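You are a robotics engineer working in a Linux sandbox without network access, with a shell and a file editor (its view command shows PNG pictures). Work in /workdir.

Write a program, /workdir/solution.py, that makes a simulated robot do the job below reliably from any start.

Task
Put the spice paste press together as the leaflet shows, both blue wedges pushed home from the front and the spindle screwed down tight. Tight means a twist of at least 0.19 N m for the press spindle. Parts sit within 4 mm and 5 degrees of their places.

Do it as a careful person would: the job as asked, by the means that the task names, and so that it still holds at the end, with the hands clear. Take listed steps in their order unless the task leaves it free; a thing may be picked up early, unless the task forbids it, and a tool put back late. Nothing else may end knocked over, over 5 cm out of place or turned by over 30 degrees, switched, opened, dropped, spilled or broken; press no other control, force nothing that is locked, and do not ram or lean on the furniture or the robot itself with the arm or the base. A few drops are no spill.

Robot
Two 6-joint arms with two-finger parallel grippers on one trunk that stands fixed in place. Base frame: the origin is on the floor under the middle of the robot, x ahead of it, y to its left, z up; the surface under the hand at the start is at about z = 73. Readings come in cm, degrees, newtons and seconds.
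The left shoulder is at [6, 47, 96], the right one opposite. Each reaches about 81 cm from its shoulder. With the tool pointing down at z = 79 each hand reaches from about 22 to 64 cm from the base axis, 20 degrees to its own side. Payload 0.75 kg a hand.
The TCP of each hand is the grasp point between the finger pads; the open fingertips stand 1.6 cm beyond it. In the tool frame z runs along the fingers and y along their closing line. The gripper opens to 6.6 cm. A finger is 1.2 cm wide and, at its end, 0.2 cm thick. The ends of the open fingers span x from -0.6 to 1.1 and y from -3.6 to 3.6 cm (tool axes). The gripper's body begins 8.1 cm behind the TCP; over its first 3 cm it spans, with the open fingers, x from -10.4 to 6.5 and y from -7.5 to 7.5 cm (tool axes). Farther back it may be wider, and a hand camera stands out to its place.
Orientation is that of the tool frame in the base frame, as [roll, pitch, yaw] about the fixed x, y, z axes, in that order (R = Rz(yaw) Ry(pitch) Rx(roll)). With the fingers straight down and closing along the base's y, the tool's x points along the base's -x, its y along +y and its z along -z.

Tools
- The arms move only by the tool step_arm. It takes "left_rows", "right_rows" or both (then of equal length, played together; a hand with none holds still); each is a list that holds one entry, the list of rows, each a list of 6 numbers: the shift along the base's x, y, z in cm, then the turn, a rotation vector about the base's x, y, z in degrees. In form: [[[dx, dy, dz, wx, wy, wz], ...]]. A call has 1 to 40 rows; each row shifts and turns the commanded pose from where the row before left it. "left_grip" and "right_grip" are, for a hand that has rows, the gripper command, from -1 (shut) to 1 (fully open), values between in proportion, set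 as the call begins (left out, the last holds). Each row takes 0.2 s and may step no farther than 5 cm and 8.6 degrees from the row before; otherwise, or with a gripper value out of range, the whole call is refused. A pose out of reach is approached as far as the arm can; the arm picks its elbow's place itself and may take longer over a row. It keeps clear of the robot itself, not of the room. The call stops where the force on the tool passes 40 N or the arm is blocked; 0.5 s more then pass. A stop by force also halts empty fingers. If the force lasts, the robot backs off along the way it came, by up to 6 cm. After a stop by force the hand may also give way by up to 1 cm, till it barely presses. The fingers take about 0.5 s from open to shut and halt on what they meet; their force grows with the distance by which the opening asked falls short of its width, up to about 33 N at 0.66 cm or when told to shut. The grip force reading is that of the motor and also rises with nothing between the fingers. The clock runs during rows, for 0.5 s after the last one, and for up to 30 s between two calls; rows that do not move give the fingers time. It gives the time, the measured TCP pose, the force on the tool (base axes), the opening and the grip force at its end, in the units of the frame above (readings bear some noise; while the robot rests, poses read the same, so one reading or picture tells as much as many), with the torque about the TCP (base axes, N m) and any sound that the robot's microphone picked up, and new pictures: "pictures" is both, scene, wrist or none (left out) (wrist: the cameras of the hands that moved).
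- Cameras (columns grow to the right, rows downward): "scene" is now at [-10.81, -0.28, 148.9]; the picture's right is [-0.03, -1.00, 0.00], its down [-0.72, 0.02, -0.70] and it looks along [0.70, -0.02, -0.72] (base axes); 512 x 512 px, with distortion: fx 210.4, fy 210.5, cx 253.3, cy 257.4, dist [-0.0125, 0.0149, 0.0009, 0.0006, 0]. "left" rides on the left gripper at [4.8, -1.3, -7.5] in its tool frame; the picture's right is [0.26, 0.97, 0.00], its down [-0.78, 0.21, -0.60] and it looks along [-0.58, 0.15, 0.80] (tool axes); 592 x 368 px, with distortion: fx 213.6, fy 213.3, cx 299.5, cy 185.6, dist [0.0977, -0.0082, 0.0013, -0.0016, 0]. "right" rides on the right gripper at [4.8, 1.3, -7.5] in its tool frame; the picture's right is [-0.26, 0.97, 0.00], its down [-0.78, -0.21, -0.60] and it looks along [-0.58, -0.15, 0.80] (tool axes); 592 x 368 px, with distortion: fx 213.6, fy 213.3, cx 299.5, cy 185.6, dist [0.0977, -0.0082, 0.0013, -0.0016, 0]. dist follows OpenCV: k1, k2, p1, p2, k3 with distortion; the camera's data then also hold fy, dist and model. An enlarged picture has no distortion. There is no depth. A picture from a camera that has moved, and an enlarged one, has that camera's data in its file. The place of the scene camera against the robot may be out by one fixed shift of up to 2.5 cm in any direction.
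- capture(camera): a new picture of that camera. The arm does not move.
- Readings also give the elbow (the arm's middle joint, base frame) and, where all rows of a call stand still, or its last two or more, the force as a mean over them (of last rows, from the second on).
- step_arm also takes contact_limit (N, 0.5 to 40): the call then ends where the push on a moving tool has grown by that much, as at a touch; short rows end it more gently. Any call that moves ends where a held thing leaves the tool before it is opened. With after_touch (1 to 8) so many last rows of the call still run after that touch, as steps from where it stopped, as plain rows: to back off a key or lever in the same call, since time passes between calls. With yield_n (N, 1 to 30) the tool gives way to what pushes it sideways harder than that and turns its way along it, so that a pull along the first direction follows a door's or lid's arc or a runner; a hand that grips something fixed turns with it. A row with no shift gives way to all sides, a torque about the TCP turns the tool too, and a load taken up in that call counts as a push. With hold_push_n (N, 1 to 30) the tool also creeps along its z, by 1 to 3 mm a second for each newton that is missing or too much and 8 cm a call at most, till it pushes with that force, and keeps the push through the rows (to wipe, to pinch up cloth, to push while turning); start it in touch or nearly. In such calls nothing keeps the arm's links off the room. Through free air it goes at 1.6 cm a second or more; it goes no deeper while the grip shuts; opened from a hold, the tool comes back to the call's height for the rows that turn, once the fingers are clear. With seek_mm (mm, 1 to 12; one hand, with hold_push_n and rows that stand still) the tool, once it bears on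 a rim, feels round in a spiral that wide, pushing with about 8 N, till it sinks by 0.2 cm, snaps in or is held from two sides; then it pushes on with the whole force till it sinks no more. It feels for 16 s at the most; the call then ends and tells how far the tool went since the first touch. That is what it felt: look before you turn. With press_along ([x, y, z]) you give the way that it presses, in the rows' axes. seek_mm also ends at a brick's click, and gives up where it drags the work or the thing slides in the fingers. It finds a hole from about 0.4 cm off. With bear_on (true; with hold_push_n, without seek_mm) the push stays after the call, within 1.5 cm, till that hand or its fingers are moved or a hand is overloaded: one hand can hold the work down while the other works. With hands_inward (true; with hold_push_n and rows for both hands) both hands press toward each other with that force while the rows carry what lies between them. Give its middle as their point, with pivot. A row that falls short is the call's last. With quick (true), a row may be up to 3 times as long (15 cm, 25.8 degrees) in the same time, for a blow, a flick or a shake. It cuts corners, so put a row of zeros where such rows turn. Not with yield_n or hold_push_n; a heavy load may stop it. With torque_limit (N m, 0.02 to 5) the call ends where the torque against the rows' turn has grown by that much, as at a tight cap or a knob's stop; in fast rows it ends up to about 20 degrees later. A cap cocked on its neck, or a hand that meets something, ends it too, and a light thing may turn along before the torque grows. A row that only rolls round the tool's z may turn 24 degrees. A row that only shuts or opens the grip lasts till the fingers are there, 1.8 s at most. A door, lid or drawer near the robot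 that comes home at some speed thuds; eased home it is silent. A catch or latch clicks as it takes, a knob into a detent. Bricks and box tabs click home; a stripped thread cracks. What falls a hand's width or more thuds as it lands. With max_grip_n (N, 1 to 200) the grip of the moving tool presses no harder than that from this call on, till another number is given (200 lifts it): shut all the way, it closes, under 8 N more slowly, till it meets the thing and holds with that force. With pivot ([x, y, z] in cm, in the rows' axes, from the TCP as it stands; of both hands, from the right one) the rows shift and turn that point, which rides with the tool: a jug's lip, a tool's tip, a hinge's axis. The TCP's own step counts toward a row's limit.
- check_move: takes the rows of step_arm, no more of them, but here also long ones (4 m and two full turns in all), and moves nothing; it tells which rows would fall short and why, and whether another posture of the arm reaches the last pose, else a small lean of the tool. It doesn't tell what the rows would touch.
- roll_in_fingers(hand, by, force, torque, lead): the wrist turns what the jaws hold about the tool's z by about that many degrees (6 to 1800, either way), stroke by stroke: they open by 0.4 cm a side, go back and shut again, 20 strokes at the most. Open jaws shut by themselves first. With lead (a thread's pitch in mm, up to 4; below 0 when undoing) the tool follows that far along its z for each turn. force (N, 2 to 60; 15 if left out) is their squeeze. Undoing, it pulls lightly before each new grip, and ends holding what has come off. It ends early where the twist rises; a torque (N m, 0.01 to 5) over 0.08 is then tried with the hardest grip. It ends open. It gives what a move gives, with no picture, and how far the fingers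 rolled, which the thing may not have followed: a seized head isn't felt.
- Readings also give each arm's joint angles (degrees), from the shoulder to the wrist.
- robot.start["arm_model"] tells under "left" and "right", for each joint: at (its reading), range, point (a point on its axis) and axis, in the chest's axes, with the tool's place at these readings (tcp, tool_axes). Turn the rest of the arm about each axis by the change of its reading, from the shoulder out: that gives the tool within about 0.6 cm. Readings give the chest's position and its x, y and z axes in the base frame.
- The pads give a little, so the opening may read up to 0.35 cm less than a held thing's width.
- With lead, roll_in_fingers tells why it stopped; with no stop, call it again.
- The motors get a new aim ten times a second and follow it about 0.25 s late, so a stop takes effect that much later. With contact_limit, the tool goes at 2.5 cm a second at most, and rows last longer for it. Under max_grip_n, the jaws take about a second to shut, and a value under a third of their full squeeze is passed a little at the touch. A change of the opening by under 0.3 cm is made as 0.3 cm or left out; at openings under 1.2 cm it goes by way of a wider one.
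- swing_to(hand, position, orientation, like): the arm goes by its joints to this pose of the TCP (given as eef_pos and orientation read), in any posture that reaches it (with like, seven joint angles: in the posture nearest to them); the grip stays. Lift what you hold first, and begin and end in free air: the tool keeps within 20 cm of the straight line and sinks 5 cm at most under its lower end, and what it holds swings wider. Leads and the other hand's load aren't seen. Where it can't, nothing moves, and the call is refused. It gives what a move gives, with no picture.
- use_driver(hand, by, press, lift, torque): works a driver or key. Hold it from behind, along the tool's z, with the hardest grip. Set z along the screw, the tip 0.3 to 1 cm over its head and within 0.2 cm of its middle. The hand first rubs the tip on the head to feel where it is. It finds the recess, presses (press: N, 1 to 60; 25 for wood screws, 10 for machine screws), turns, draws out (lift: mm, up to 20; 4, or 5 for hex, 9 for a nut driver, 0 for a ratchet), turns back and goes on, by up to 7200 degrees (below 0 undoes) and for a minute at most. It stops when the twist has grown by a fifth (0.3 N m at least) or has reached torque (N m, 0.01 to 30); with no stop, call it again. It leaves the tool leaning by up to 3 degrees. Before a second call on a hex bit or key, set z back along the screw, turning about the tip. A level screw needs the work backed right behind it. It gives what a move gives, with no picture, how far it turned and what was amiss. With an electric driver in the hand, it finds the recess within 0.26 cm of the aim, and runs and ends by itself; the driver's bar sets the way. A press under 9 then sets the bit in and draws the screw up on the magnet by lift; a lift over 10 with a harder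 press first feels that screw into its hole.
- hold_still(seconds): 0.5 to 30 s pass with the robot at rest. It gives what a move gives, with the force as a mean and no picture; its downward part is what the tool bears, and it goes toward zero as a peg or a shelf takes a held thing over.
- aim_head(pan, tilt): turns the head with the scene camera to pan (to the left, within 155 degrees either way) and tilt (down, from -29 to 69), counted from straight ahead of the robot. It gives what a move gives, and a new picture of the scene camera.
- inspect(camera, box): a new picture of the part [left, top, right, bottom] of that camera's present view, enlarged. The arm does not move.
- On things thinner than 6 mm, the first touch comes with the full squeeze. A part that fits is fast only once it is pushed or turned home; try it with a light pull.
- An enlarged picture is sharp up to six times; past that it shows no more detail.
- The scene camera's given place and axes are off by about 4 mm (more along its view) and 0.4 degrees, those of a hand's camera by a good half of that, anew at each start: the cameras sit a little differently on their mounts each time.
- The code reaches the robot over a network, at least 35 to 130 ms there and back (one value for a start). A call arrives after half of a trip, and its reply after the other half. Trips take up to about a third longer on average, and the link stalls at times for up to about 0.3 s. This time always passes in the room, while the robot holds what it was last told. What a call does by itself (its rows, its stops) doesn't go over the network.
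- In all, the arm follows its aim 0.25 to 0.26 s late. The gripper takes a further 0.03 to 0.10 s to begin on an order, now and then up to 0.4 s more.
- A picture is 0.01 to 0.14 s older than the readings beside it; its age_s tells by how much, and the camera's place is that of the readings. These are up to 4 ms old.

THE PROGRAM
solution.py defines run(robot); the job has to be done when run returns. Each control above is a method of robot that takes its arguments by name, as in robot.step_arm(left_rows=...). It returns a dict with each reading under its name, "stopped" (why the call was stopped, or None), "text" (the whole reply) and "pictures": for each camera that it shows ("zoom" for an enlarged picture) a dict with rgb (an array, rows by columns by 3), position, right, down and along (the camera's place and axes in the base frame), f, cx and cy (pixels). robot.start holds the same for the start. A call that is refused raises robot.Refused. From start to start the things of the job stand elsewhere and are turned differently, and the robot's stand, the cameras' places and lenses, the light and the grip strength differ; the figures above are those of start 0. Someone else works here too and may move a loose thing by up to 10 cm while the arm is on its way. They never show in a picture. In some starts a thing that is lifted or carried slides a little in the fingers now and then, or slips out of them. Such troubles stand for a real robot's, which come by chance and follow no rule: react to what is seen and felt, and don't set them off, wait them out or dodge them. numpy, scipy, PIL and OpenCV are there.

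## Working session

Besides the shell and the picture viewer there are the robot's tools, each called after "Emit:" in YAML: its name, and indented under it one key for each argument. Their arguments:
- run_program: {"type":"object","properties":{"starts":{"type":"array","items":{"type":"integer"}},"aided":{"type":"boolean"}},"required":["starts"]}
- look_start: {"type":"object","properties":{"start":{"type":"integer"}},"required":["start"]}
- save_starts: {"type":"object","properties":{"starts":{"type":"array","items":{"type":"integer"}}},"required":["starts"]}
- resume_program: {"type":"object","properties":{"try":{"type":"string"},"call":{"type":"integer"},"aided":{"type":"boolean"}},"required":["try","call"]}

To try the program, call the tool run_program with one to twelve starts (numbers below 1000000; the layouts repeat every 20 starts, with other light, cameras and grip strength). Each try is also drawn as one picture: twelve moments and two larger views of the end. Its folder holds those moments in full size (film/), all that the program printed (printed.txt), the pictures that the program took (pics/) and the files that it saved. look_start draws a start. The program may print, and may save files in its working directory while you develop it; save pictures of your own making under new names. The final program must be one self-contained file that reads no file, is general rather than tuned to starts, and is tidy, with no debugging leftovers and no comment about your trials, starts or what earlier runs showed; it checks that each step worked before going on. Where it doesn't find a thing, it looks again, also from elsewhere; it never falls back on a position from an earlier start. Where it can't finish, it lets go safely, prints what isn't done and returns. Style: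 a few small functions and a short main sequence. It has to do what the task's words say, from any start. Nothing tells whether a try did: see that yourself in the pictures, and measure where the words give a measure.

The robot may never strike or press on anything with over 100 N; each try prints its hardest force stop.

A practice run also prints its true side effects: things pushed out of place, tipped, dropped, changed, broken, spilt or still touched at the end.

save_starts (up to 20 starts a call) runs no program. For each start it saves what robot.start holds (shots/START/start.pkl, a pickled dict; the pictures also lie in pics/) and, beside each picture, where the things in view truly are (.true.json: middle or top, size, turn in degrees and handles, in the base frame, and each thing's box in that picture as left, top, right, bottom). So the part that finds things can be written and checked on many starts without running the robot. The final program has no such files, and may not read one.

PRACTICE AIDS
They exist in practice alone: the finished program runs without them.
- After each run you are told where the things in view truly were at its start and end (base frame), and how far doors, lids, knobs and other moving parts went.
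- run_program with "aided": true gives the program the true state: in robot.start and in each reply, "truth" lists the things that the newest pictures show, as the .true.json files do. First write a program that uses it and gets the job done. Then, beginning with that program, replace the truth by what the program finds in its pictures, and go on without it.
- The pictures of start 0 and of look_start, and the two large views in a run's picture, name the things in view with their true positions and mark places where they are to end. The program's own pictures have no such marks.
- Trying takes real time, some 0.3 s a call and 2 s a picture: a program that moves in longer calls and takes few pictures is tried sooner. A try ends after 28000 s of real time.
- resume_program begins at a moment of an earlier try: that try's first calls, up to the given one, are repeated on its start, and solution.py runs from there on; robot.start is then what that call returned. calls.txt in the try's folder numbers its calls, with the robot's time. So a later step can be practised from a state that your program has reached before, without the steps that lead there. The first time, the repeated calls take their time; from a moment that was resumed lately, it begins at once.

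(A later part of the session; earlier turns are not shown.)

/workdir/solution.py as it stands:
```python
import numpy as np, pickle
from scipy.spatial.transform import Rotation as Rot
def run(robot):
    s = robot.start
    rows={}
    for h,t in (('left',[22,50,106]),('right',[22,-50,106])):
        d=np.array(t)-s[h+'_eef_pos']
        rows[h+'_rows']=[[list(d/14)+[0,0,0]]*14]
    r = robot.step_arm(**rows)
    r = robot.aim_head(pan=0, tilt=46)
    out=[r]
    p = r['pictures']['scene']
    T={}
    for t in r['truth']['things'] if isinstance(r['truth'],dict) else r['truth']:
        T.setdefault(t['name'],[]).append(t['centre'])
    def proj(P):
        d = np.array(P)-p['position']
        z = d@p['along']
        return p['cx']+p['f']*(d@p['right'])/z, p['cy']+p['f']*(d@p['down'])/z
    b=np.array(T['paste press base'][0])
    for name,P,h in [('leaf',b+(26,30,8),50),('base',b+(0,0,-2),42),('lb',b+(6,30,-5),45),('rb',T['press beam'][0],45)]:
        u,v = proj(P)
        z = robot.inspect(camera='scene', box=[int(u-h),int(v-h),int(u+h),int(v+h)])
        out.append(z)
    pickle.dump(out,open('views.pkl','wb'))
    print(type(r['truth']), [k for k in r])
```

View /tmp/a.png

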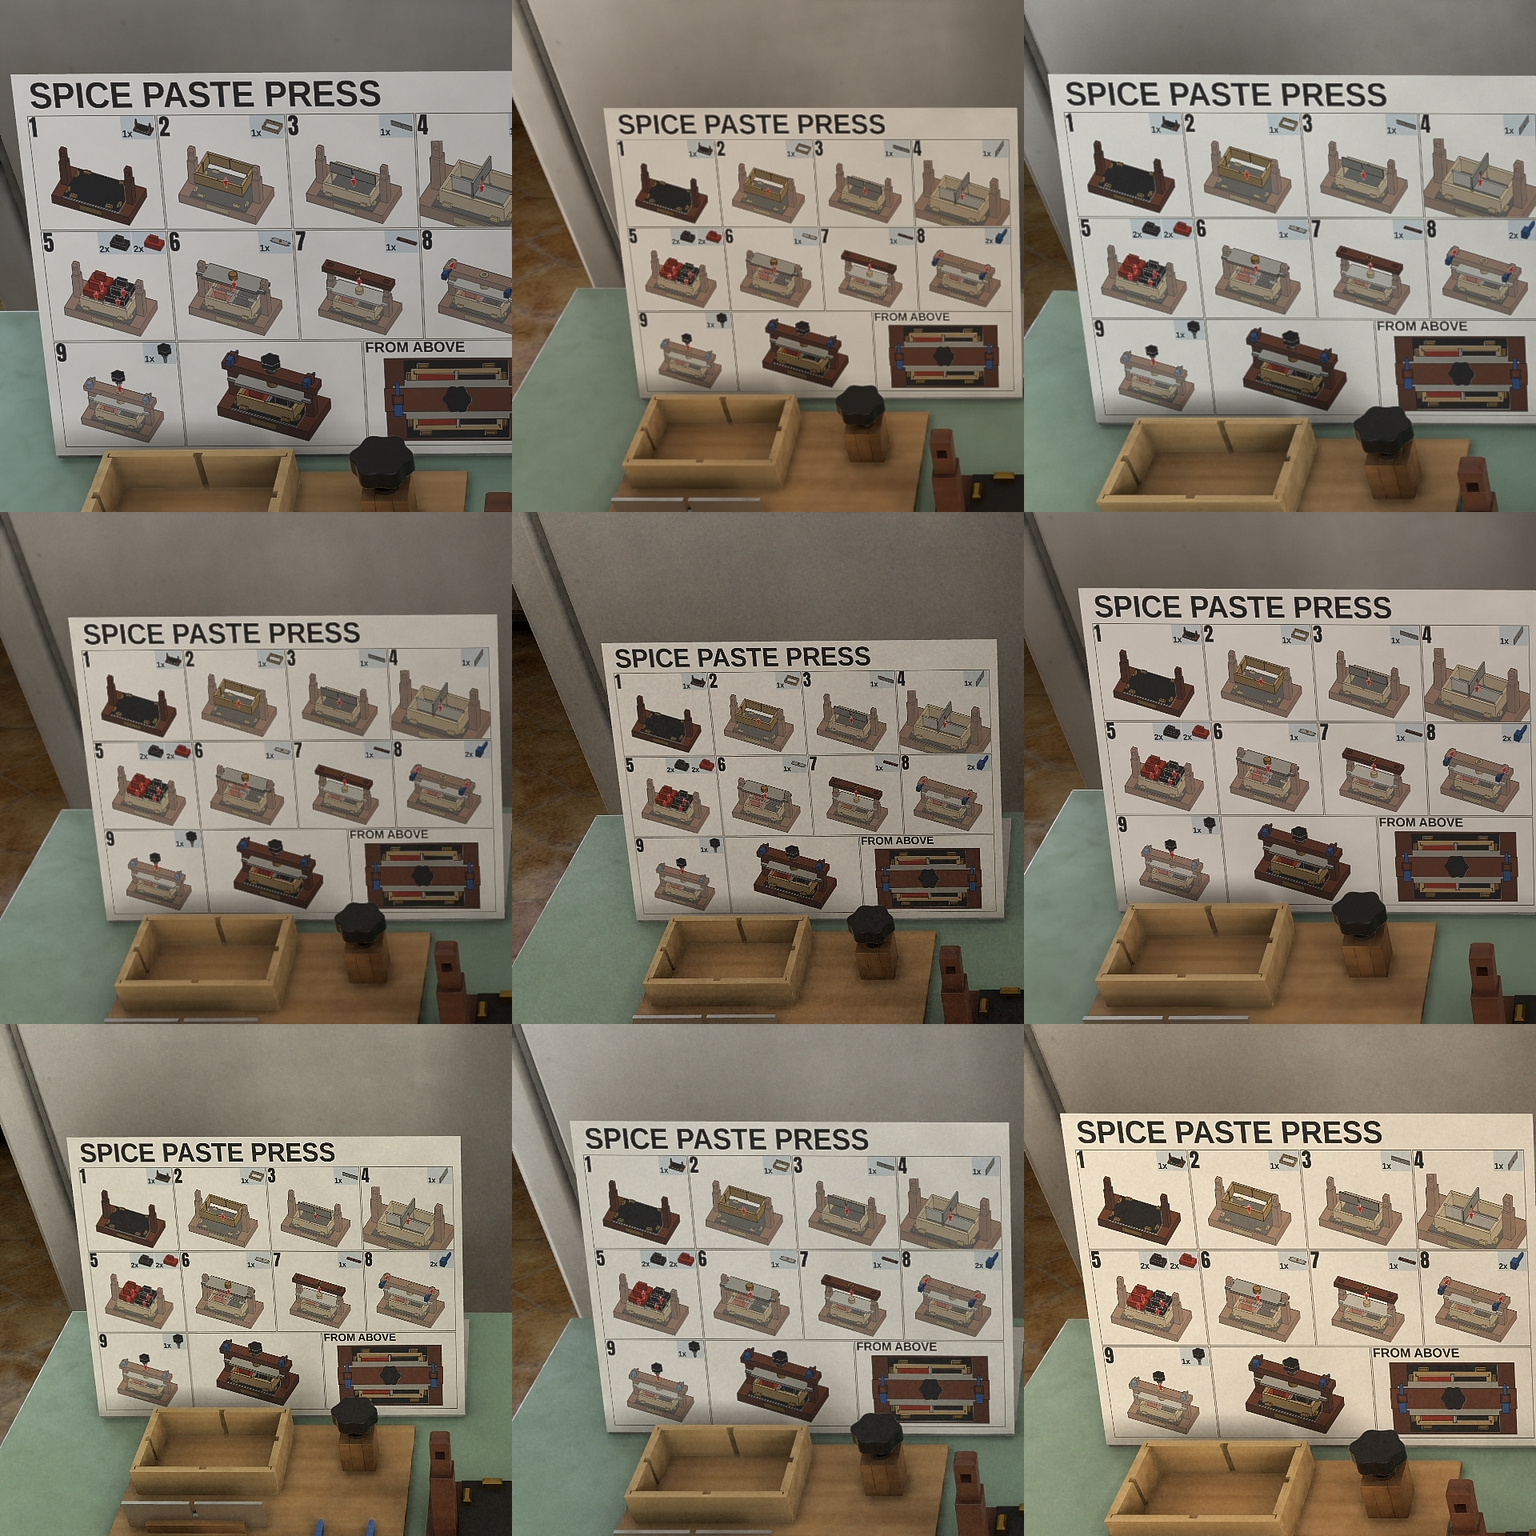

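```bash
cd /workdir; mkdir -p dev; cat > dev/hdr.py <<'EOF'
import numpy as np, pickle, time
from scipy.spatial.transform import Rotation as Rot
LOG=[]
class R:
    def __init__(s,robot):
        s.r=robot; s.last=robot.start
        s.cmd={h:s.pose(h) for h in('left','right')}
        s.log('start',robot.start)
    def log(s,tag,r):
        LOG.append((tag,r,{h:(c[0].copy(),c[1].copy()) for h,c in s.cmd.items()}))
    def pose(s,h):
        return np.array(s.last[h+'_eef_pos']),Rot.from_euler('xyz',s.last[h+'_orientation'],degrees=True).as_matrix()
    def go(s,h,p=None,Rm=None,step=3.0,tag='',hold=0,frm='cmd',**kw):
        p0,R0=s.cmd[h] if frm=='cmd' else s.pose(h)
        p=p0 if p is None else np.array(p,float); Rm=R0 if Rm is None else Rm
        w=Rot.from_matrix(Rm@R0.T).as_rotvec(degrees=True)
        n=int(max(1,np.ceil(np.linalg.norm(p-p0)/step),np.ceil(np.linalg.norm(w)/8)))
        rows=[list((p-p0)/n)+list(w/n)]*n+[[0]*6]*hold
        if 'grip' in kw: kw[h+'_grip']=kw.pop('grip')
        s.last=s.r.step_arm(**{h+'_rows':[rows]},**kw)
        s.cmd[h]=(p,Rm); s.log(tag,s.last)
        a,b=s.pose(h)
        print(tag,h,'cmd',p.round(2),'err',(a-p).round(2),'rot',Rot.from_matrix(b@Rm.T).as_rotvec(degrees=True).round(1),'F',s.last[h+'_force'],'w',s.last[h+'_width'],s.last['stopped'] or '')
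        return s.last
    def zoom(s,cam,box,tag=''):
        r=s.r.inspect(camera=cam,box=[int(b) for b in box]); s.log(tag,r); return r
    def cap(s,cam,tag=''):
        r=s.r.capture(camera=cam); s.log(tag,r); return r
    def head(s,pan,tilt):
        r=s.r.aim_head(pan=pan,tilt=tilt); s.sc=r['pictures']['scene']; s.log('head',r); s.last=r
    def zoomat(s,P,h=42,tag=''):
        p=s.sc; d=np.array(P)-p['position']; z=d@p['along']
        u,v=p['cx']+p['f']*(d@p['right'])/z, p['cy']+p['f']*(d@p['down'])/z
        return s.zoom('scene',[u-h,v-h,u+h,v+h],tag)
    def save(s): pickle.dump(LOG,open('log.pkl','wb'))
def down(yaw=0,pitch=0,roll=0):
    return Rot.from_euler('z',yaw,degrees=True).as_matrix()@Rot.from_euler('y',-pitch,degrees=True).as_matrix()@Rot.from_euler('x',roll,degrees=True).as_matrix()@np.diag([-1.,1,-1])
EOF
cat dev/hdr.py > solution.py; cat >> solution.py <<'EOF'
def run(robot):
    a=R(robot)
    a.go('left',[25,45,105],down())
    a.head(0,40)
    a.go('right',[38,-5,100],down(0),tag='g0',pictures='wrist')
    a.zoomat([38,-5,108],60,'z0')
    a.go('right',None,down(90),tag='g90',pictures='wrist',grip=0)
    a.zoomat([38,-5,108],60,'z90')
    a.go('right',None,down(-90),tag='g-90',pictures='wrist',grip=-1)
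    a.zoomat([38,-5,108],60,'z-90')
    # side views with the left camera
    a.go('right',[40,-8,100],down(0),tag='g0',grip=1)
    a.go('left',[40,22,108],down(-90,80),tag='side',pictures='wrist')
    a.go('right',None,down(90),tag='g90')
    a.cap('left','side90')
    a.go('right',None,None,tag='g90',grip=-1,hold=4)
    a.cap('left','side90c')
    r=a.zoom('right',[0,0,592,368],'fullzoom'); print(r['text'],r['pictures']['zoom']['rgb'].shape)
    r=a.zoom('right',[150,0,450,300],'halfzoom'); print(r['text'],r['pictures']['zoom']['rgb'].shape)
    r=a.zoom('right',[100,0,500,200],'halfzoom'); print(r['text'],r['pictures']['zoom']['rgb'].shape)
    print(list(r.keys()))
    a.save()
EOF
```

```text
(no output)
```

Emit:
run_program:
  starts: [0]

```text
start 0: the program ran to its end; ended at 25 s after 17 calls; force stops 0; side effects: none; picture: runs/005_start0/film.png
truly, at the start (base frame, cm): paste press base middle [52.0, 2.0, 80.7], turned -90.0 degrees; mould frame middle [64.2, 37.5, 75.5], turned -90.0 degrees; long divider middle [54.5, 37.5, 75.5], turned -90.0 degrees; short divider middle [48.8, 37.5, 75.5], turned -90.0 degrees; red press block middle [48.4, -17.4, 76.1], turned 2.0 degrees; red press block middle [49.0, -32.2, 76.1], turned 2.0 degrees; black press block middle [48.7, -24.8, 76.1], turned 2.0 degrees; black press block middle [49.3, -39.6, 76.1], turned 2.0 degrees; pressure plate middle [66.0, -27.7, 74.9], turned -88.0 degrees; press beam middle [57.5, -28.1, 74.9], turned -88.0 degrees; locking wedge middle [51.9, 25.0, 74.7], turned -90.0 degrees; locking wedge middle [51.9, 19.8, 74.7], turned -90.0 degrees; press spindle middle [64.5, 22.0, 77.9], turned -90.0 degrees; parts board middle [58.0, 31.5, 75.4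], turned -90.0 degrees; parts board middle [57.5, -28.1, 73.4], turned -88.0 degrees
truly, at the end (base frame, cm): paste press base middle [52.0, 2.0, 80.7], turned -90.0 degrees; mould frame middle [64.2, 37.5, 75.5], turned -90.0 degrees; long divider middle [54.5, 37.5, 75.5], turned -90.0 degrees; short divider middle [48.8, 37.5, 75.5], turned -90.0 degrees; red press block middle [48.4, -17.4, 76.1], turned 2.0 degrees; red press block middle [49.0, -32.2, 76.1], turned 2.0 degrees; black press block middle [48.7, -24.8, 76.1], turned 2.0 degrees; black press block middle [49.3, -39.6, 76.1], turned 2.0 degrees; pressure plate middle [66.0, -27.7, 74.9], turned -88.0 degrees; press beam middle [57.5, -28.1, 74.9], turned -88.0 degrees; locking wedge middle [51.9, 25.0, 74.7], turned -90.0 degrees; locking wedge middle [51.9, 19.8, 74.7], turned -90.0 degrees; press spindle middle [64.5, 22.0, 77.9], turned -90.0 degrees; parts board middle [57.5, -28.1, 73.4], turned -88.0 degrees; parts board middle [58.0, 31.5, 75.4], turned -90.0 degrees
 left cmd [ 25.  45. 105.] err [ 0.42 -0.06  0.66] rot [-0.5 -0.2 -0. ] F [6.5, -0.6, 4.4] w 6.6 
g0 right cmd [ 38.  -5. 100.] err [-0.03 -0.4   0.16] rot [0.2 0.  0.2] F [-9.0, -12.6, -5.7] w 6.6 
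g90 right cmd [ 38.  -5. 100.] err [-0.01 -0.09  0.03] rot [ 0.1  1.3 -0.5] F [-11.2, -13.2, -5.4] w 3.3 
g-90 right cmd [ 38.  -5. 100.] err [-0.02 -0.19 -0.14] rot [-1.6 -0.4  0.2] F [-8.2, -10.1, -4.8] w 0.0 
g0 right cmd [ 40.  -8. 100.] err [ 0.04  0.03 -1.63] rot [-1.   1.  -0.5] F [11.7, 13.0, 3.8] w 6.57 
side left cmd [ 40.  22. 108.] err [-0.17  0.34  0.13] rot [-0.1  1.1 -0.3] F [-9.3, 2.0, -2.0] w 6.6 
g90 right cmd [ 40.  -8. 100.] err [-0.08 -0.07 -0.47] rot [-0.3  1.9 -0.4] F [-8.0, -8.4, -5.1] w 6.57 
g90 right cmd [ 40.  -8. 100.] err [-0.06 -0.04 -0.37] rot [-0.2  1.8 -0.3] F [-2.2, -3.0, -1.6] w 0.0 
1.07 times; it has an f, cx and cy of its own (373, 592, 3)
1.30 times; it has an f, cx and cy of its own (373, 592, 3)
1.58 times; it has an f, cx and cy of its own (373, 592, 3)
['stopped', 'text', '1.58 times; it has an f, cx and cy of its own', 'pictures']
```

```bash
cd /workdir; cat > dev/mont.py <<'EOF'
import sys
from PIL import Image
def mont(ims,cols,out,scale=1.0):
    ims=[Image.open(i) if isinstance(i,str) else (i if isinstance(i,Image.Image) else Image.fromarray(i)) for i in ims]
    if scale!=1: ims=[i.resize((int(i.width*scale),int(i.height*scale)),Image.LANCZOS) for i in ims]
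    w=max(i.width for i in ims); rows=[ims[k:k+cols] for k in range(0,len(ims),cols)]
    H=[max(i.height for i in r) for r in rows]
    W=Image.new('RGB',(w*cols,sum(H)))
    for j,r in enumerate(rows):
        for k,i in enumerate(r): W.paste(i,(k*w,sum(H[:j])))
    W.save(out)
if __name__=='__main__':
    mont(sys.argv[4:],int(sys.argv[1]),sys.argv[3],float(sys.argv[2]))
EOF
ls runs/005_start0/pics/*.png; python3 dev/mont.py 3 1 /tmp/a.png $(ls runs/005_start0/pics/*.png | tail -n +5)
```

```text
runs/005_start0/pics/000_left.png
runs/005_start0/pics/000_right.png
runs/005_start0/pics/000_scene.png
runs/005_start0/pics/002_scene.png
runs/005_start0/pics/003_right.png
runs/005_start0/pics/004_zoom.png
runs/005_start0/pics/005_right.png
runs/005_start0/pics/006_zoom.png
runs/005_start0/pics/007_right.png
runs/005_start0/pics/009_zoom.png
runs/005_start0/pics/011_left.png
runs/005_start0/pics/014_left.png
runs/005_start0/pics/016_left.png
runs/005_start0/pics/018_zoom.png
runs/005_start0/pics/019_zoom.png
runs/005_start0/pics/020_zoom.png
```

View /tmp/a.png

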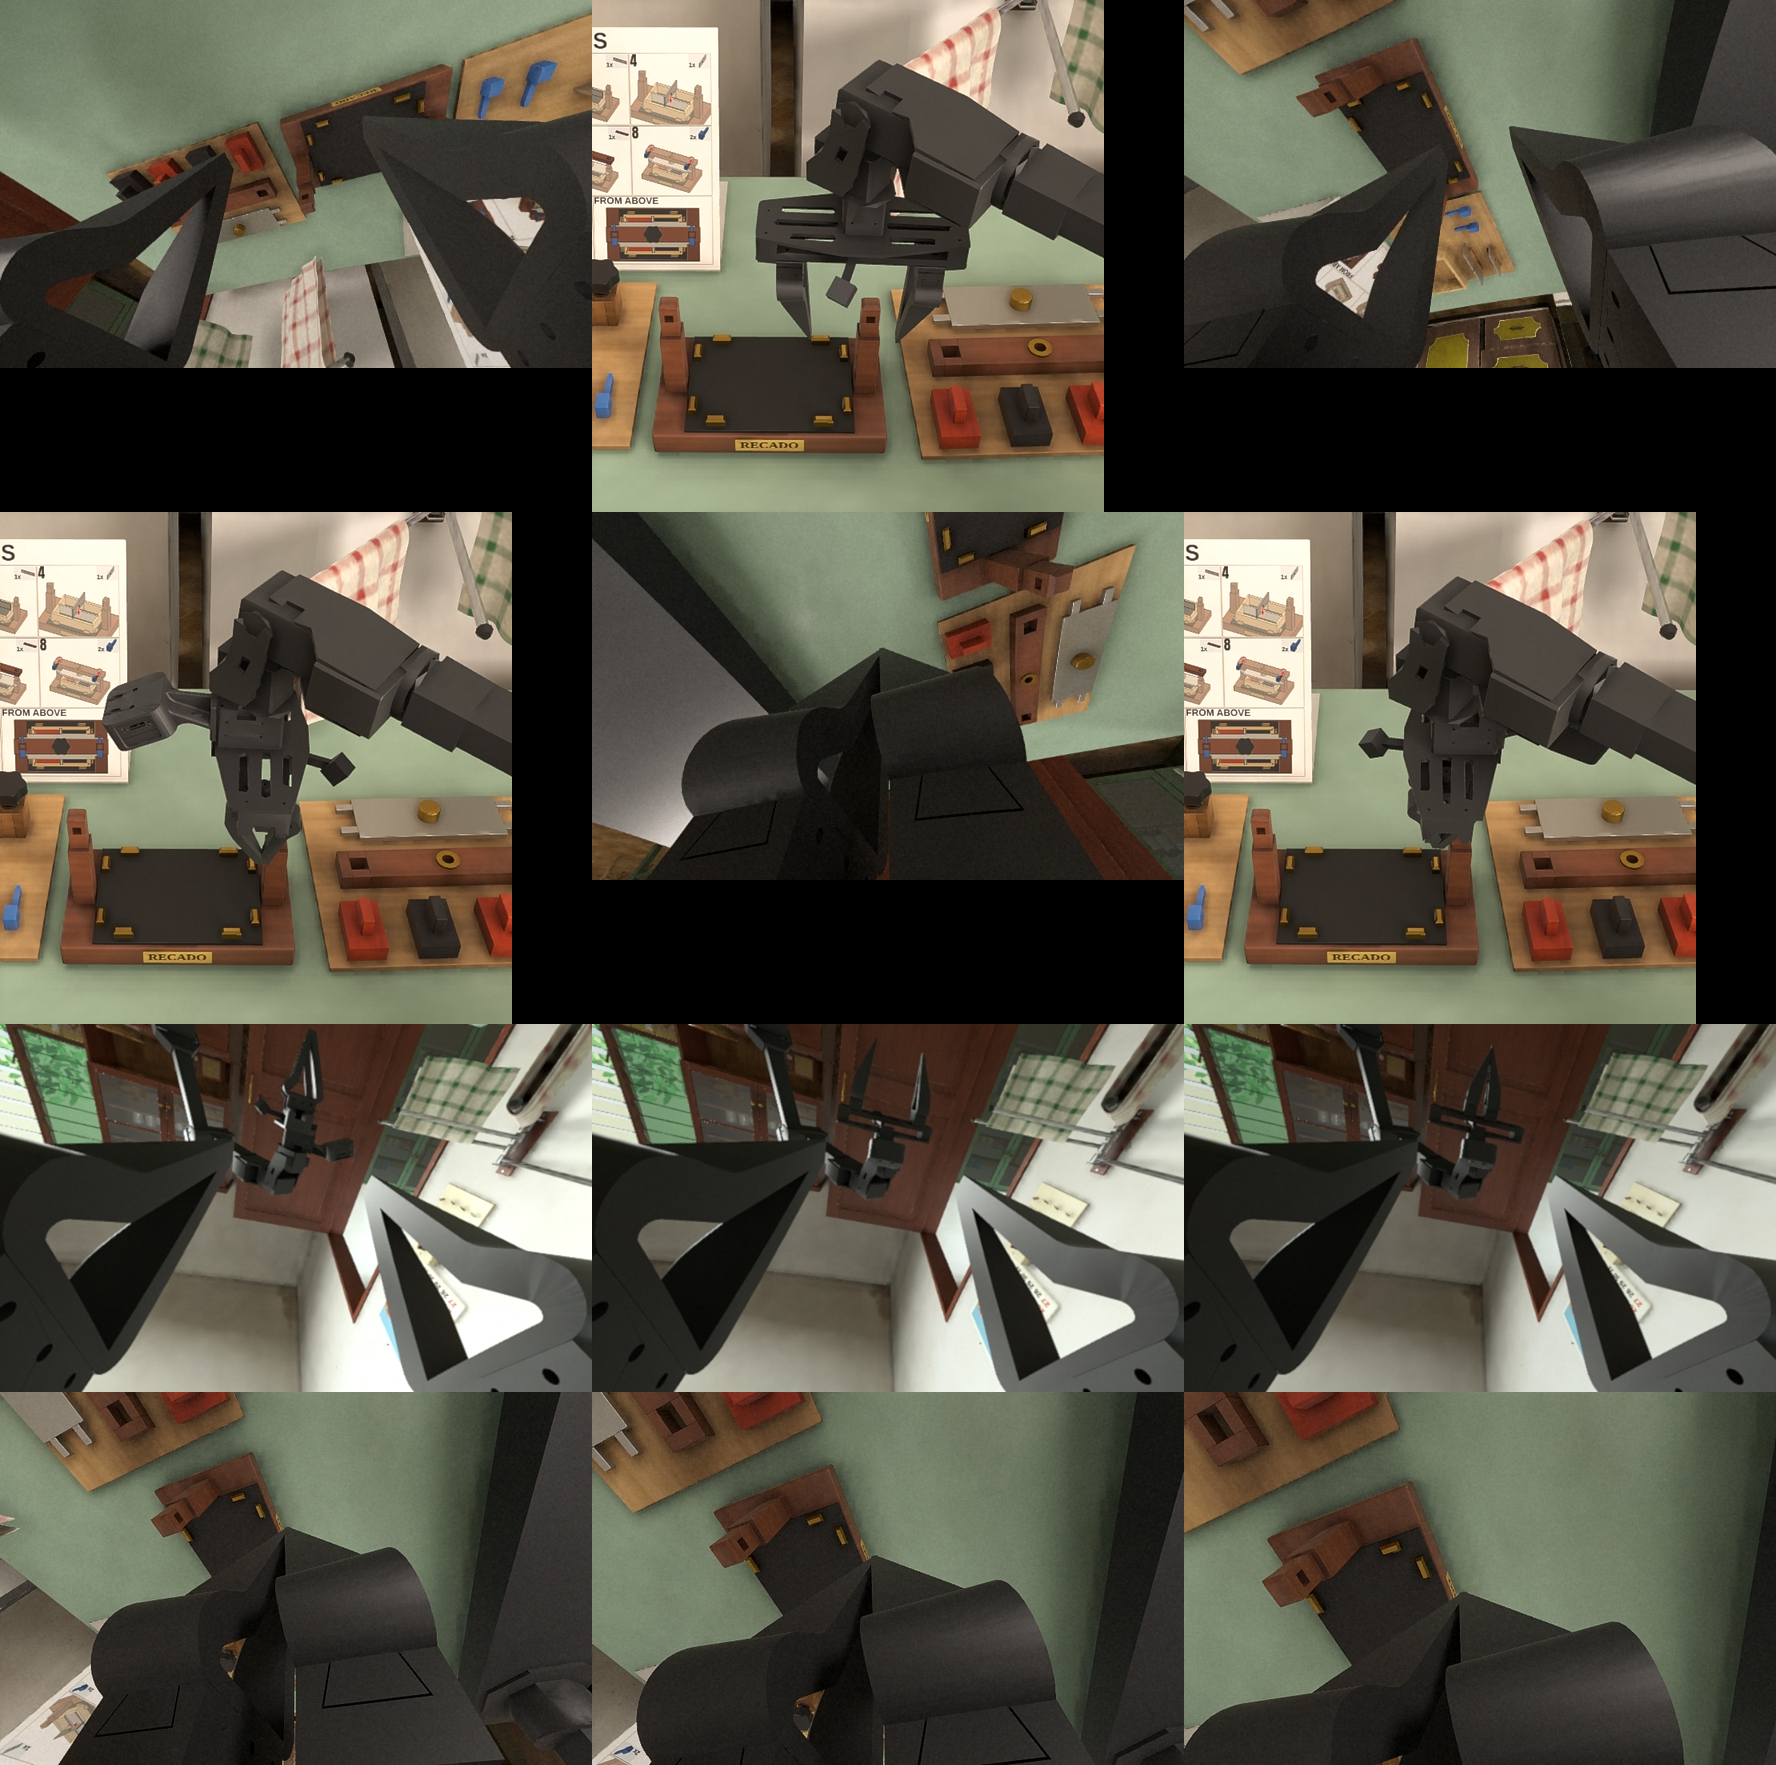

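```bash
cd /workdir; cat dev/hdr.py > solution.py; cat >> solution.py <<'EOF'
def run(robot):
    a=R(robot)
    a.go('left',[25,45,105],down())
    a.head(0,46)
    a.go('right',[38,-4,90],down(20,45),grip=-1,tag='above')
    a.go('right',[41.5,-4,75.5],None,tag='low',hold=3)
    a.zoomat([50,0,78],42,'z0')
    r=a.go('right',[47,-4,75.5],None,tag='push',step=0.3,contact_limit=15)
    print(r['text'])
    a.zoomat([50,0,78],42,'z1')
    a.go('right',[38,-4,85],None,tag='back',frm='m')
    a.save()
EOF
```

```text
(no output)
```

Emit:
run_program:
  starts: [0]

```text
start 0: the program ran to its end; ended at 14 s after 8 calls; force stops 0; side effects: none; picture: runs/006_start0/film.png
truly, at the start (base frame, cm): paste press base middle [52.0, 2.0, 80.7], turned -90.0 degrees; mould frame middle [64.2, 37.5, 75.5], turned -90.0 degrees; long divider middle [54.5, 37.5, 75.5], turned -90.0 degrees; short divider middle [48.8, 37.5, 75.5], turned -90.0 degrees; red press block middle [48.4, -17.4, 76.1], turned 2.0 degrees; red press block middle [49.0, -32.2, 76.1], turned 2.0 degrees; black press block middle [48.7, -24.8, 76.1], turned 2.0 degrees; black press block middle [49.3, -39.6, 76.1], turned 2.0 degrees; pressure plate middle [66.0, -27.7, 74.9], turned -88.0 degrees; press beam middle [57.5, -28.1, 74.9], turned -88.0 degrees; locking wedge middle [51.9, 25.0, 74.7], turned -90.0 degrees; locking wedge middle [51.9, 19.8, 74.7], turned -90.0 degrees; press spindle middle [64.5, 22.0, 77.9], turned -90.0 degrees; parts board middle [58.0, 31.5, 75.4], turned -90.0 degrees; parts board middle [57.5, -28.1, 73.4], turned -88.0 degrees
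truly, at the end (base frame, cm): paste press base middle [52.4, 2.0, 80.7], turned -89.0 degrees; mould frame middle [64.2, 37.5, 75.5], turned -90.0 degrees; long divider middle [54.5, 37.5, 75.5], turned -90.0 degrees; short divider middle [48.8, 37.5, 75.5], turned -90.0 degrees; red press block middle [48.4, -17.4, 76.1], turned 2.0 degrees; black press block middle [48.7, -24.8, 76.1], turned 2.0 degrees; pressure plate middle [66.0, -27.7, 74.9], turned -88.0 degrees; press beam middle [57.5, -28.1, 74.9], turned -88.0 degrees; locking wedge middle [51.9, 25.0, 74.7], turned -90.0 degrees; locking wedge middle [51.9, 19.8, 74.7], turned -90.0 degrees; press spindle middle [64.5, 22.0, 77.9], turned -90.0 degrees; parts board middle [57.5, -28.1, 73.4], turned -88.0 degrees; parts board middle [58.0, 31.5, 75.4], turned -90.0 degrees
 left cmd [ 25.  45. 105.] err [ 0.42 -0.05  0.66] rot [-0.6 -0.2 -0.1] F [6.5, -0.6, 4.4] w 6.6 
above right cmd [38. -4. 90.] err [-0.01 -0.08  0.5 ] rot [0.6 0.2 0.1] F [0.5, 2.0, 3.3] w 0.0 
low right cmd [41.5 -4.  75.5] err [-0.38 -0.4   0.28] rot [-0.1  0.1  0.7] F [-4.2, -6.5, 4.8] w 0.0 
push right cmd [47.  -4.  75.5] err [-1.91  0.62 -0.35] rot [-0.1  0.9  2.4] F [-15.5, -7.1, 5.1] w 0.0 
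time: 12.4
left_eef_pos: [25.21, 45.11, 105.54]
left_orientation: [-179.4, -0.1, 180.0]
left_force: [4.0, -0.5, 0.9]
left_wrist_torque: [0.06, -0.1, 0.03]
left_width: 6.6
left_gripper_force: 0.1
left_joint angles: [5.0, -31.7, 0.0, 120.0, 0.6, 91.7, 5.0]
left_elbow: [-4.61, 47.9, 124.67]
right_eef_pos: [45.09, -3.38, 75.15]
right_orientation: [179.7, 44.1, -157.8]
right_force: [-15.5, -7.1, 5.1]
right_wrist_torque: [-0.15, -0.1, -0.11]
right_width: 0.0
right_gripper_force: 25.4
right_joint angles: [55.5, 47.9, 0.0, 89.9, -82.5, 22.4, 107.1]
right_elbow: [20.91, -25.38, 111.69]
right joints allow a turn about the tool's z of: [70.0, -280.0]
chest position: [-0.02, 0.01, 96.0]
chest axes: [[1.0, 0.0, 0.0002], [0.0, 1.0, 0.0], [-0.0002, 0.0, 1.0]]
head pan, tilt: [0.1, 46.1]
back right cmd [38. -4. 85.] err [ 1.78 -1.01 -1.12] rot [-0.7 -0.1 -1.7] F [4.6, 7.8, -4.3] w 0.0
```

```bash
cd /workdir; cat >> dev/hdr.py <<'EOF'
def projw(p,P):
    d=np.array(P)-p['position']; z=d@p['along']
    x,y=(d@p['right'])/z,(d@p['down'])/z
    k=1+0.0977*(x*x+y*y)
    return p['cx']+p['f']*x*k, p['cy']+p['f']*y*k
def look(a,h,P,yaw,pitch,D,zooms,tag):
    Rm=down(yaw,pitch); P=np.array(P,float)
    sy=-1.3 if h=='left' else 1.3
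    dirc=Rm@np.array([-0.10,0,1.0]); dirc/=np.linalg.norm(dirc)
    tcp=P-dirc*D-Rm@np.array([4.8,sy,-7.5])
    sh=np.array([6,47 if h=='left' else -47,96])
    print('reach',np.linalg.norm(tcp-20*Rm[:,2]-sh).round(1),end=' ')
    p0=a.cmd[h][0]
    top=max(p0[2],tcp[2],93)
    a.go(h,[p0[0],p0[1],top],None,tag='-')
    a.go(h,[tcp[0],tcp[1],top],Rm,tag='-')
    r=a.go(h,tcp,Rm,tag=tag,pictures='wrist',hold=3)
    p=r['pictures'][h]
    for Q,hw in zooms:
        u,v=projw(p,P if Q is None else Q); hh=hw*368/592
        u=np.clip(u,hw,592-hw); v=np.clip(v,hh,368-hh)
        a.zoom(h,[u-hw,v-hh,u+hw,v+hh],tag+'_z')
EOF
cat dev/hdr.py > solution.py; cat >> solution.py <<'EOF'
def run(robot):
    a=R(robot)
    a.go('right',[25,-45,105],down())
    a.head(0,46)
    L='left'
    look(a,L,[64.2,37.5,76],0,10,22,[(None,120)],'frame_top')
    look(a,L,[64.2,33,76],-50,45,17,[(None,130),([64.2,30.5,77],50)],'frame_obl')
    look(a,L,[54.5,37.5,76],0,55,19,[(None,110),(None,50)],'ldiv')
    look(a,L,[48.8,37.5,75.5],0,60,17,[(None,90)],'sdiv')
    look(a,L,[51.9,25,74.7],0,0,16,[([51.9,22.4,74.7],80)],'wedge_top')
    look(a,L,[51.9,25,74.7],-80,55,20,[(None,50)],'wedge_side')
    look(a,L,[64.5,22,79],0,25,16,[(None,60)],'spin_top')
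    look(a,L,[64.5,22,79],-20,72,22,[(None,50)],'spin_side')
    look(a,L,[52,12,86],-10,70,17,[(None,60)],'post_front')
    look(a,L,[52,12,86],-80,55,17,[(None,60)],'post_side')
    look(a,L,[48,7,75.5],-20,40,18,[(None,80)],'cleat')
    a.go(L,[25,45,105],down())
    L='right'
    look(a,L,[48.4,-17.4,76],0,5,17,[(None,80)],'blk_top')
    look(a,L,[48.4,-17.4,76],10,60,18,[(None,70)],'blk_front')
    look(a,L,[49.3,-39.6,76],70,55,18,[(None,70)],'blk_side')
    look(a,L,[57.5,-28,76],0,5,22,[([57.5,-18,76],60),([57.5,-28,76],50)],'beam_top')
    look(a,L,[66,-28,75],0,25,20,[([66,-18,75],70),([66,-28,75],50)],'plate_top')
    look(a,L,[62,-38,75],60,55,19,[(None,100)],'plate_side')
    look(a,L,[48,-3,75.5],20,40,20,[(None,140)],'cleat2')
    a.save()
EOF
```

```text
(no output)
```

Emit:
run_program:
  starts: [12]

```text
start 12: the program ran to its end; ended at 97 s after 79 calls; force stops 0; side effects: none; picture: runs/007_start12/film.png
truly, at the start (base frame, cm): paste press base middle [52.0, 2.0, 80.7], turned -90.0 degrees; mould frame middle [64.2, 37.5, 75.5], turned -90.0 degrees; long divider middle [54.5, 37.5, 75.5], turned -90.0 degrees; short divider middle [48.8, 37.5, 75.5], turned -90.0 degrees; red press block middle [49.3, -16.4, 76.1], turned 0.0 degrees; red press block middle [49.3, -31.2, 76.1], turned 0.0 degrees; black press block middle [49.3, -23.8, 76.1], turned 0.0 degrees; black press block middle [49.3, -38.6, 76.1], turned 0.0 degrees; pressure plate middle [66.5, -27.5, 74.9], turned -90.0 degrees; press beam middle [58.0, -27.5, 74.9], turned -90.0 degrees; locking wedge middle [51.9, 25.0, 74.7], turned -90.0 degrees; locking wedge middle [51.9, 19.8, 74.7], turned -90.0 degrees; press spindle middle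 [64.5, 22.0, 77.9], turned -90.0 degrees; parts board middle [58.0, 31.5, 75.4], turned -90.0 degrees; parts board middle [58.0, -27.5, 73.4], turned -90.0 degrees
truly, at the end (base frame, cm): paste press base middle [52.0, 2.0, 80.7], turned -90.0 degrees; mould frame middle [64.2, 37.5, 75.5], turned -90.0 degrees; long divider middle [54.5, 37.5, 75.5], turned -90.0 degrees; short divider middle [48.8, 37.5, 75.5], turned -90.0 degrees; red press block middle [49.3, -16.4, 76.1], turned 0.0 degrees; red press block middle [49.3, -31.2, 76.1], turned 0.0 degrees; black press block middle [49.3, -23.8, 76.1], turned 0.0 degrees; black press block middle [49.3, -38.6, 76.1], turned 0.0 degrees; pressure plate middle [66.5, -27.5, 74.9], turned -90.0 degrees; press beam middle [58.0, -27.5, 74.9], turned -90.0 degrees; locking wedge middle [51.9, 25.0, 74.7], turned -90.0 degrees; locking wedge middle [51.9, 19.8, 74.7], turned -90.0 degrees; press spindle middle [64.5, 22.0, 77.9], turned -90.0 degrees; parts board middle [58.0, 31.5, 75.4], turned -90.0 degrees; parts board middle [58.0, -27.5, 73.4], turned -90.0 degrees
truly, parts that move: second towel arm turns from 0 (shut) to 122 (open) degrees: 77 at the start, 77 to 77 on the way, 77 at the end; lowest towel arm turns from 0 (shut) to 122 (open) degrees: 42 at the start, 42 to 42 on the way, 42 at the end
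ft cmd [ 25.  45. 105.] err [ 3.04 19.1  14.38] rot [-15.6 -29.7 -11.2] F [-3.7, -6.4, -8.9] w 6.6 
reach 52.3 - right cmd [ 25. -45. 105.] err [-0.06 -0.03  0.65] rot [ 0.7 -0.  -0.2] F [1.2, 0.9, 0.0] w 6.6 
- right cmd [ 50.68 -18.7  105.  ] err [-0.18 -0.42  0.03] rot [0.4 0.4 0.2] F [-15.0, -10.8, -8.3] w 6.6 
blk_top right cmd [ 50.68 -18.7   85.65] err [-0.05 -0.03  0.52] rot [ 0.8 -0.1  0.2] F [2.7, 2.0, 3.1] w 6.6 
reach 30.2 - right cmd [ 50.68 -18.7   93.  ] err [-0.35 -0.32 -2.28] rot [-0.8  2.  -0.1] F [-1.3, -1.7, -4.9] w 6.6 
- right cmd [ 41.23 -19.98  93.  ] err [ 0.05 -0.04 -0.73] rot [-0.6  1.2  0.2] F [6.4, 6.4, -3.6] w 6.6 
blk_front right cmd [ 41.23 -19.98  83.81] err [-0.18  0.03  0.84] rot [ 0.5 -0.1  1. ] F [0.8, 0.3, 4.4] w 6.6 
reach 39.5 - right cmd [ 41.23 -19.98  93.  ] err [-0.45 -0.33 -0.94] rot [-1.4  0.8  0.9] F [-0.1, -0.4, -5.9] w 6.6 
- right cmd [ 48.2  -46.44  93.  ] err [-5.13 19.53  0.09] rot [  2.1  -1.9 -43.1] F [6.8, 5.0, -4.4] w 6.6 
blk_side right cmd [ 48.2  -46.44  84.44] err [-5.14 19.16  0.91] rot [  1.7  -4.5 -42.6] F [3.1, 0.9, 4.7] w 6.6 
reach 56.0 - right cmd [ 48.2  -46.44  93.  ] err [-5.49 19.02 -0.77] rot [  0.9  -2.4 -42.2] F [-1.1, 0.0, -7.7] w 6.6 
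- right cmd [ 58.85 -29.3   93.  ] err [-7.31 15.59 -0.36] rot [-26.3 -14.1 -14.9] F [-10.8, -11.6, -0.7] w 6.6 
beam_top right cmd [ 58.85 -29.3   90.56] err [-7.32 15.61 -0.57] rot [-26.4 -14.  -15.4] F [11.9, 14.9, 6.4] w 6.54 
reach 52.8 - right cmd [ 58.85 -29.3   93.  ] err [-7.62 15.41 -2.28] rot [-27.4 -13.1 -15. ] F [-2.4, -3.6, -4.6] w 6.6 
- right cmd [ 63.31 -29.3   93.  ] err [-7.63 15.73 -2.19] rot [-20.3 -12.6 -23. ] F [16.2, 17.5, -0.1] w 6.6 
plate_top right cmd [ 63.31 -29.3   87.43] err [-7.38 15.55  0.03] rot [-18.4 -14.3 -23.5] F [4.4, 5.0, 3.6] w 6.6 
reach 46.8 - right cmd [ 63.31 -29.3   93.  ] err [-7.53 15.39 -2.84] rot [-20.9 -13.1 -22.8] F [-1.5, -1.6, -5.0] w 6.6 
- right cmd [ 59.29 -45.3   93.  ] err [-6.85 17.97 -0.97] rot [  5.   -6.6 -38.6] F [8.8, 4.0, -4.3] w 6.6 
plate_side right cmd [ 59.29 -45.3   83.93] err [-6.77 17.89  0.19] rot [  4.7  -8.5 -37.8] F [-5.4, -1.6, 5.0] w 6.6 
reach 44.5 - right cmd [ 59.29 -45.3   93.  ] err [-7.14 18.14 -1.44] rot [  4.7  -6.3 -38.3] F [-3.3, -1.4, -7.7] w 6.6 
- right cmd [42.98 -6.21 93.  ] err [-4.14 11.89 -0.18] rot [ -7.5 -15.6 -29.7] F [-1.9, -7.6, 0.9] w 6.6 
cleat2 right cmd [42.98 -6.21 86.81] err [-4.37 11.51 -0.89] rot [ -8.4 -15.5 -29.9] F [3.9, 13.4, 0.0] w 6.6
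```

```bash
cd /workdir; grep -v '^- ' runs/007_start12/printed.txt | cut -c1-150 | sed 's/reach \([0-9.]*\) .*/reach \1/' | head -26; python3 -c "
import pickle
L=pickle.load(open('runs/007_start12/log.pkl','rb'))
for t,r,c in L:
    if 'left_joint angles' in r:
        ex=[l for l in r['text'].split('\n') if not l.startswith(('left_','right_','time','chest','head','left joints','right joints'))]
        if ex or t!='-': print(t,r['left_joint angles'],r['right_joint angles'],ex)
"
```

```text
 right cmd [ 25. -45. 105.] err [0.28 0.14 0.74] rot [ 0.6 -0.1  0. ] F [6.9, 1.0, 3.9] w 6.6 
reach 57.2
frame_top left cmd [64.27 38.8  90.63] err [-1.43 -0.98 -1.62] rot [-0.6  2.3 -0.4] F [18.5, -3.1, 1.3] w 6.6 
reach 47.3
frame_obl left cmd [62.33 37.25 84.86] err [-1.29 -0.8   0.85] rot [-0.7  0.6 -1. ] F [2.1, 0.6, 3.2] w 6.6 
reach 25.8
ldiv left cmd [46.83 38.8  84.93] err [ 3.95 -1.3   0.71] rot [  1.    3.1 -17.1] F [-0.6, 0.0, 4.4] w 6.6 
reach 20.8
sdiv left cmd [42.2 38.8 82.9] err [ 4.16 -1.3   4.91] rot [  1.7   3.  -17.2] F [2.2, -1.7, 4.5] w 6.6 
reach 53.8
wedge_top left cmd [55.11 26.3  83.12] err [-8.84 10.94  5.01] rot [ -7.9 -55.5 -16.4] F [2.5, -0.3, 4.3] w 6.6 
reach 42.9
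wedge_side left cmd [51.7  33.64 84.11] err [-8.67 11.21  4.79] rot [-53.7 -17.5 -15.2] F [-6.8, -3.3, 6.0] w 6.6 
reach 55.7
spin_top left cmd [63.85 23.3  87.99] err [-10.09  12.18   7.95] rot [ -6.  -56.9 -24. ] F [-4.5, -0.5, 3.8] w 6.6 
reach 31.9
spin_side left cmd [52.84 27.63 85.93] err [-2.64  9.76 14.56] rot [ -2.3 -28.3 -10.7] F [-0.8, -0.4, 4.1] w 6.6 
reach 35.5
post_front left cmd [44.56 14.63 92.14] err [ 3.35 19.11 14.35] rot [  0.3 -29.5 -18.2] F [2.7, -1.7, 3.4] w 6.6 
reach 46.2
post_side left cmd [52.25 18.07 93.95] err [ 3.27 19.28 14.07] rot [-29.4  -4.8 -18.1] F [-14.1, -3.2, -0.7] w 6.6 
reach 42.3
cleat left cmd [44.32  9.72 85.41] err [ 3.33 19.58 14.74] rot [-13.7 -26.4 -17.9] F [2.4, -0.9, 4.6] w 6.6 
 left cmd [ 25.  45. 105.] err [ 3.04 19.1  14.38] rot [-15.6 -29.7 -11.2] F [-3.7, -6.4, -8.9] w 6.6 
reach 52.3
blk_top right cmd [ 50.68 -18.7   85.65] err [-0.05 -0.03  0.52] rot [ 0.8 -0.1  0.2] F [2.7, 2.0, 3.1] w 6.6 
start [51.8, 16.6, 0.0, 74.2, 0.0, 90.1, 51.7] [51.7, 15.8, 0.0, 71.4, 0.0, 93.6, 51.6] []
 [51.9, 16.6, 0.0, 74.2, 0.0, 90.1, 51.7] [5.8, -31.6, 0.0, 119.6, 0.6, 91.8, 5.7] []
head [51.9, 16.6, 0.0, 74.3, 0.0, 90.1, 51.7] [5.3, -31.7, 0.0, 119.8, 0.6, 91.8, 5.4] []
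- [9.4, 50.8, 0.0, 15.7, -0.6, 104.3, 9.2] [5.3, -31.7, 0.0, 119.9, 0.6, 91.9, 5.4] ['left hand out of reach, approached as far as the arm can: row 14 (row 14: the arm is stretched; short by 1.4 cm and 0.0 degrees)']
frame_top [9.4, 44.3, 0.0, 54.3, -0.7, 73.7, 9.2] [5.3, -31.8, 0.0, 120.0, 0.7, 91.9, 5.4] []
frame_obl [-0.8, 34.7, 0.0, 91.0, 60.3, 40.5, -94.6] [5.2, -31.8, 0.0, 120.1, 0.7, 91.9, 5.4] []
- [9.3, 4.1, 0.0, 128.3, 113.9, 6.5, -119.7] [5.2, -31.9, 0.0, 120.1, 0.7, 92.0, 5.4] ["left hand out of reach, approached as far as the arm can: row 5 (row 5: the arm can't take that pose from this posture; short by 0.6 cm and 2.0 degrees)"]
ldiv [9.5, 15.9, 0.0, 131.3, 162.8, 19.5, -168.9] [5.2, -31.9, 0.0, 120.1, 0.7, 92.0, 5.4] []
sdiv [11.1, 8.0, 0.0, 142.6, 170.4, 27.6, -175.9] [5.2, -31.9, 0.0, 120.1, 0.7, 92.0, 5.4] ['left hand out of reach, approached as far as the arm can: row 3 (row 3: joint 6 at its end (1 is at the shoulder); short by 1.8 cm and 1.0 degrees)']
- [10.5, -8.9, 0.0, 136.3, 105.3, 5.4, -109.7] [5.2, -32.0, 0.0, 120.1, 0.7, 92.0, 5.4] ["left hand out of reach, approached as far as the arm can: row 1 (row 1: the arm can't take that pose from this posture; short by 1.8 cm and 7.0 degrees)"]
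wedge_top [11.4, 6.8, 0.0, 142.1, 169.1, 24.9, -174.1] [5.2, -32.0, 0.0, 120.2, 0.7, 92.0, 5.4] []
wedge_side [-23.3, 54.2, 0.0, 97.8, 74.6, 120.1, -165.7] [5.2, -32.0, 0.0, 120.2, 0.7, 92.0, 5.4] []
- [8.2, 12.9, 0.0, 132.2, 161.5, 46.4, -175.2] [5.2, -32.1, 0.0, 120.2, 0.7, 92.0, 5.4] ['left hand out of reach, approached as far as the arm can: row 11 (row 11: joint 6 at its end (1 is at the shoulder); short by 1.5 cm and 8.0 degrees)']
spin_top [7.8, 13.7, 0.0, 132.2, 161.0, 48.7, -175.4] [5.2, -32.1, 0.0, 120.2, 0.7, 92.0, 5.4] ['left hand out of reach, approached as far as the arm can: row 1 (row 1: joint 6 at its end (1 is at the shoulder); short by 1.0 cm and 1.0 degrees)']
- [0.0, 11.3, 0.0, 137.9, 149.2, 72.0, -175.1] [5.2, -32.1, 0.0, 120.2, 0.7, 92.0, 5.4] ['left hand out of reach, approached as far as the arm can: row 3 (row 3: joint 6 at its end (1 is at the shoulder); short by 0.6 cm and 3.0 degrees)']
spin_side [-0.6, 13.4, 0.0, 138.0, 148.3, 73.9, -175.2] [5.2, -32.1, 0.0, 120.2, 0.7, 92.0, 5.4] ['left hand out of reach, approached as far as the arm can: row 1 (row 1: joint 6 at its end (1 is at the shoulder); short by 1.3 cm and 1.0 degrees)']
- [9.5, -2.2, 0.0, 139.9, 158.8, 56.6, -175.3] [5.2, -32.1, 0.0, 120.2, 0.7, 92.0, 5.4] ['left hand out of reach, approached as far as the arm can: row 2 (row 2: joint 6 at its end (1 is at the shoulder); short by 0.9 cm and 1.0 degrees)']
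post_front [9.5, -2.3, 0.0, 140.6, 158.8, 58.2, -175.7] [5.2, -32.1, 0.0, 120.2, 0.7, 92.0, 5.4] []
post_side [-11.0, 38.9, 0.0, 61.9, 80.7, 106.5, -107.4] [5.2, -32.1, 0.0, 120.2, 0.7, 92.0, 5.4] []
cleat [13.1, -2.8, 0.0, 132.5, 125.3, 28.6, -138.9] [5.2, -32.2, 0.0, 120.2, 0.7, 92.0, 5.4] []
 [-61.0, -14.8, 0.0, 86.3, 35.2, 107.8, -61.3] [5.2, -32.2, 0.0, 120.2, 0.7, 92.0, 5.4] []
blk_top [-61.1, -14.6, 0.0, 85.8, 35.1, 108.1, -61.3] [33.2, 37.4, 0.0, 72.3, -2.3, 65.5, 33.8] []
blk_front [-61.2, -14.6, 0.0, 85.6, 35.1, 108.1, -61.3] [52.7, 22.0, 0.0, 132.3, -122.9, 43.1, 155.7] []
- [-61.2, -14.6, 0.0, 85.6, 35.1, 108.2, -61.3] [29.6, -1.2, 0.0, 139.5, -171.9, 16.2, 173.6] ['right hand out of reach, approached as far as the arm can: row 3 (row 3: joint 4, 6 at its end (1 is at the shoulder); short by 0.8 cm and 2.0 degrees)']
blk_side [-61.2, -14.6, 0.0, 85.5, 35.1, 108.2, -61.3] [29.4, 15.1, 0.0, 142.8, -175.2, 37.1, 175.3] []
- [-61.2, -14.5, 0.0, 85.5, 35.1, 108.2, -61.3] [46.7, 61.7, 0.0, 19.7, -32.6, 107.2, 53.3] ['right hand out of reach, approached as far as the arm can: row 9 (row 9: the arm is stretched; short by 0.5 cm and 2.0 degrees)']
beam_top [-61.2, -14.5, 0.0, 85.5, 35.1, 108.2, -61.3] [46.7, 60.7, 0.0, 26.9, -31.7, 102.4, 57.1] []
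plate_top [-61.2, -14.5, 0.0, 85.5, 35.1, 108.2, -61.3] [47.3, 57.5, 0.0, 43.0, -45.5, 81.7, 75.4] []
- [-61.2, -14.5, 0.0, 85.4, 35.1, 108.2, -61.3] [24.0, 13.8, 0.0, 125.2, -173.3, 22.2, 174.5] ['right hand out of reach, approached as far as the arm can: row 8 (row 8: joint 4, 6 at its end (1 is at the shoulder); short by 0.7 cm and 3.0 degrees)']
plate_side [-61.2, -14.5, 0.0, 85.4, 35.1, 108.2, -61.3] [23.9, 27.9, 0.0, 126.0, -175.8, 38.2, 175.7] []
- [-61.2, -14.4, 0.0, 85.4, 35.1, 108.2, -61.3] [73.4, 69.2, 0.0, 15.0, -55.5, 93.8, 74.9] ['right hand out of reach, approached as far as the arm can: row 13 (row 13: joint 2 at its end (1 is at the shoulder); short by 1.3 cm and 1.0 degrees)']
cleat2 [-61.2, -14.4, 0.0, 85.4, 35.1, 108.2, -61.3] [73.5, 68.9, 0.0, 28.7, -55.3, 87.0, 85.5] []
```

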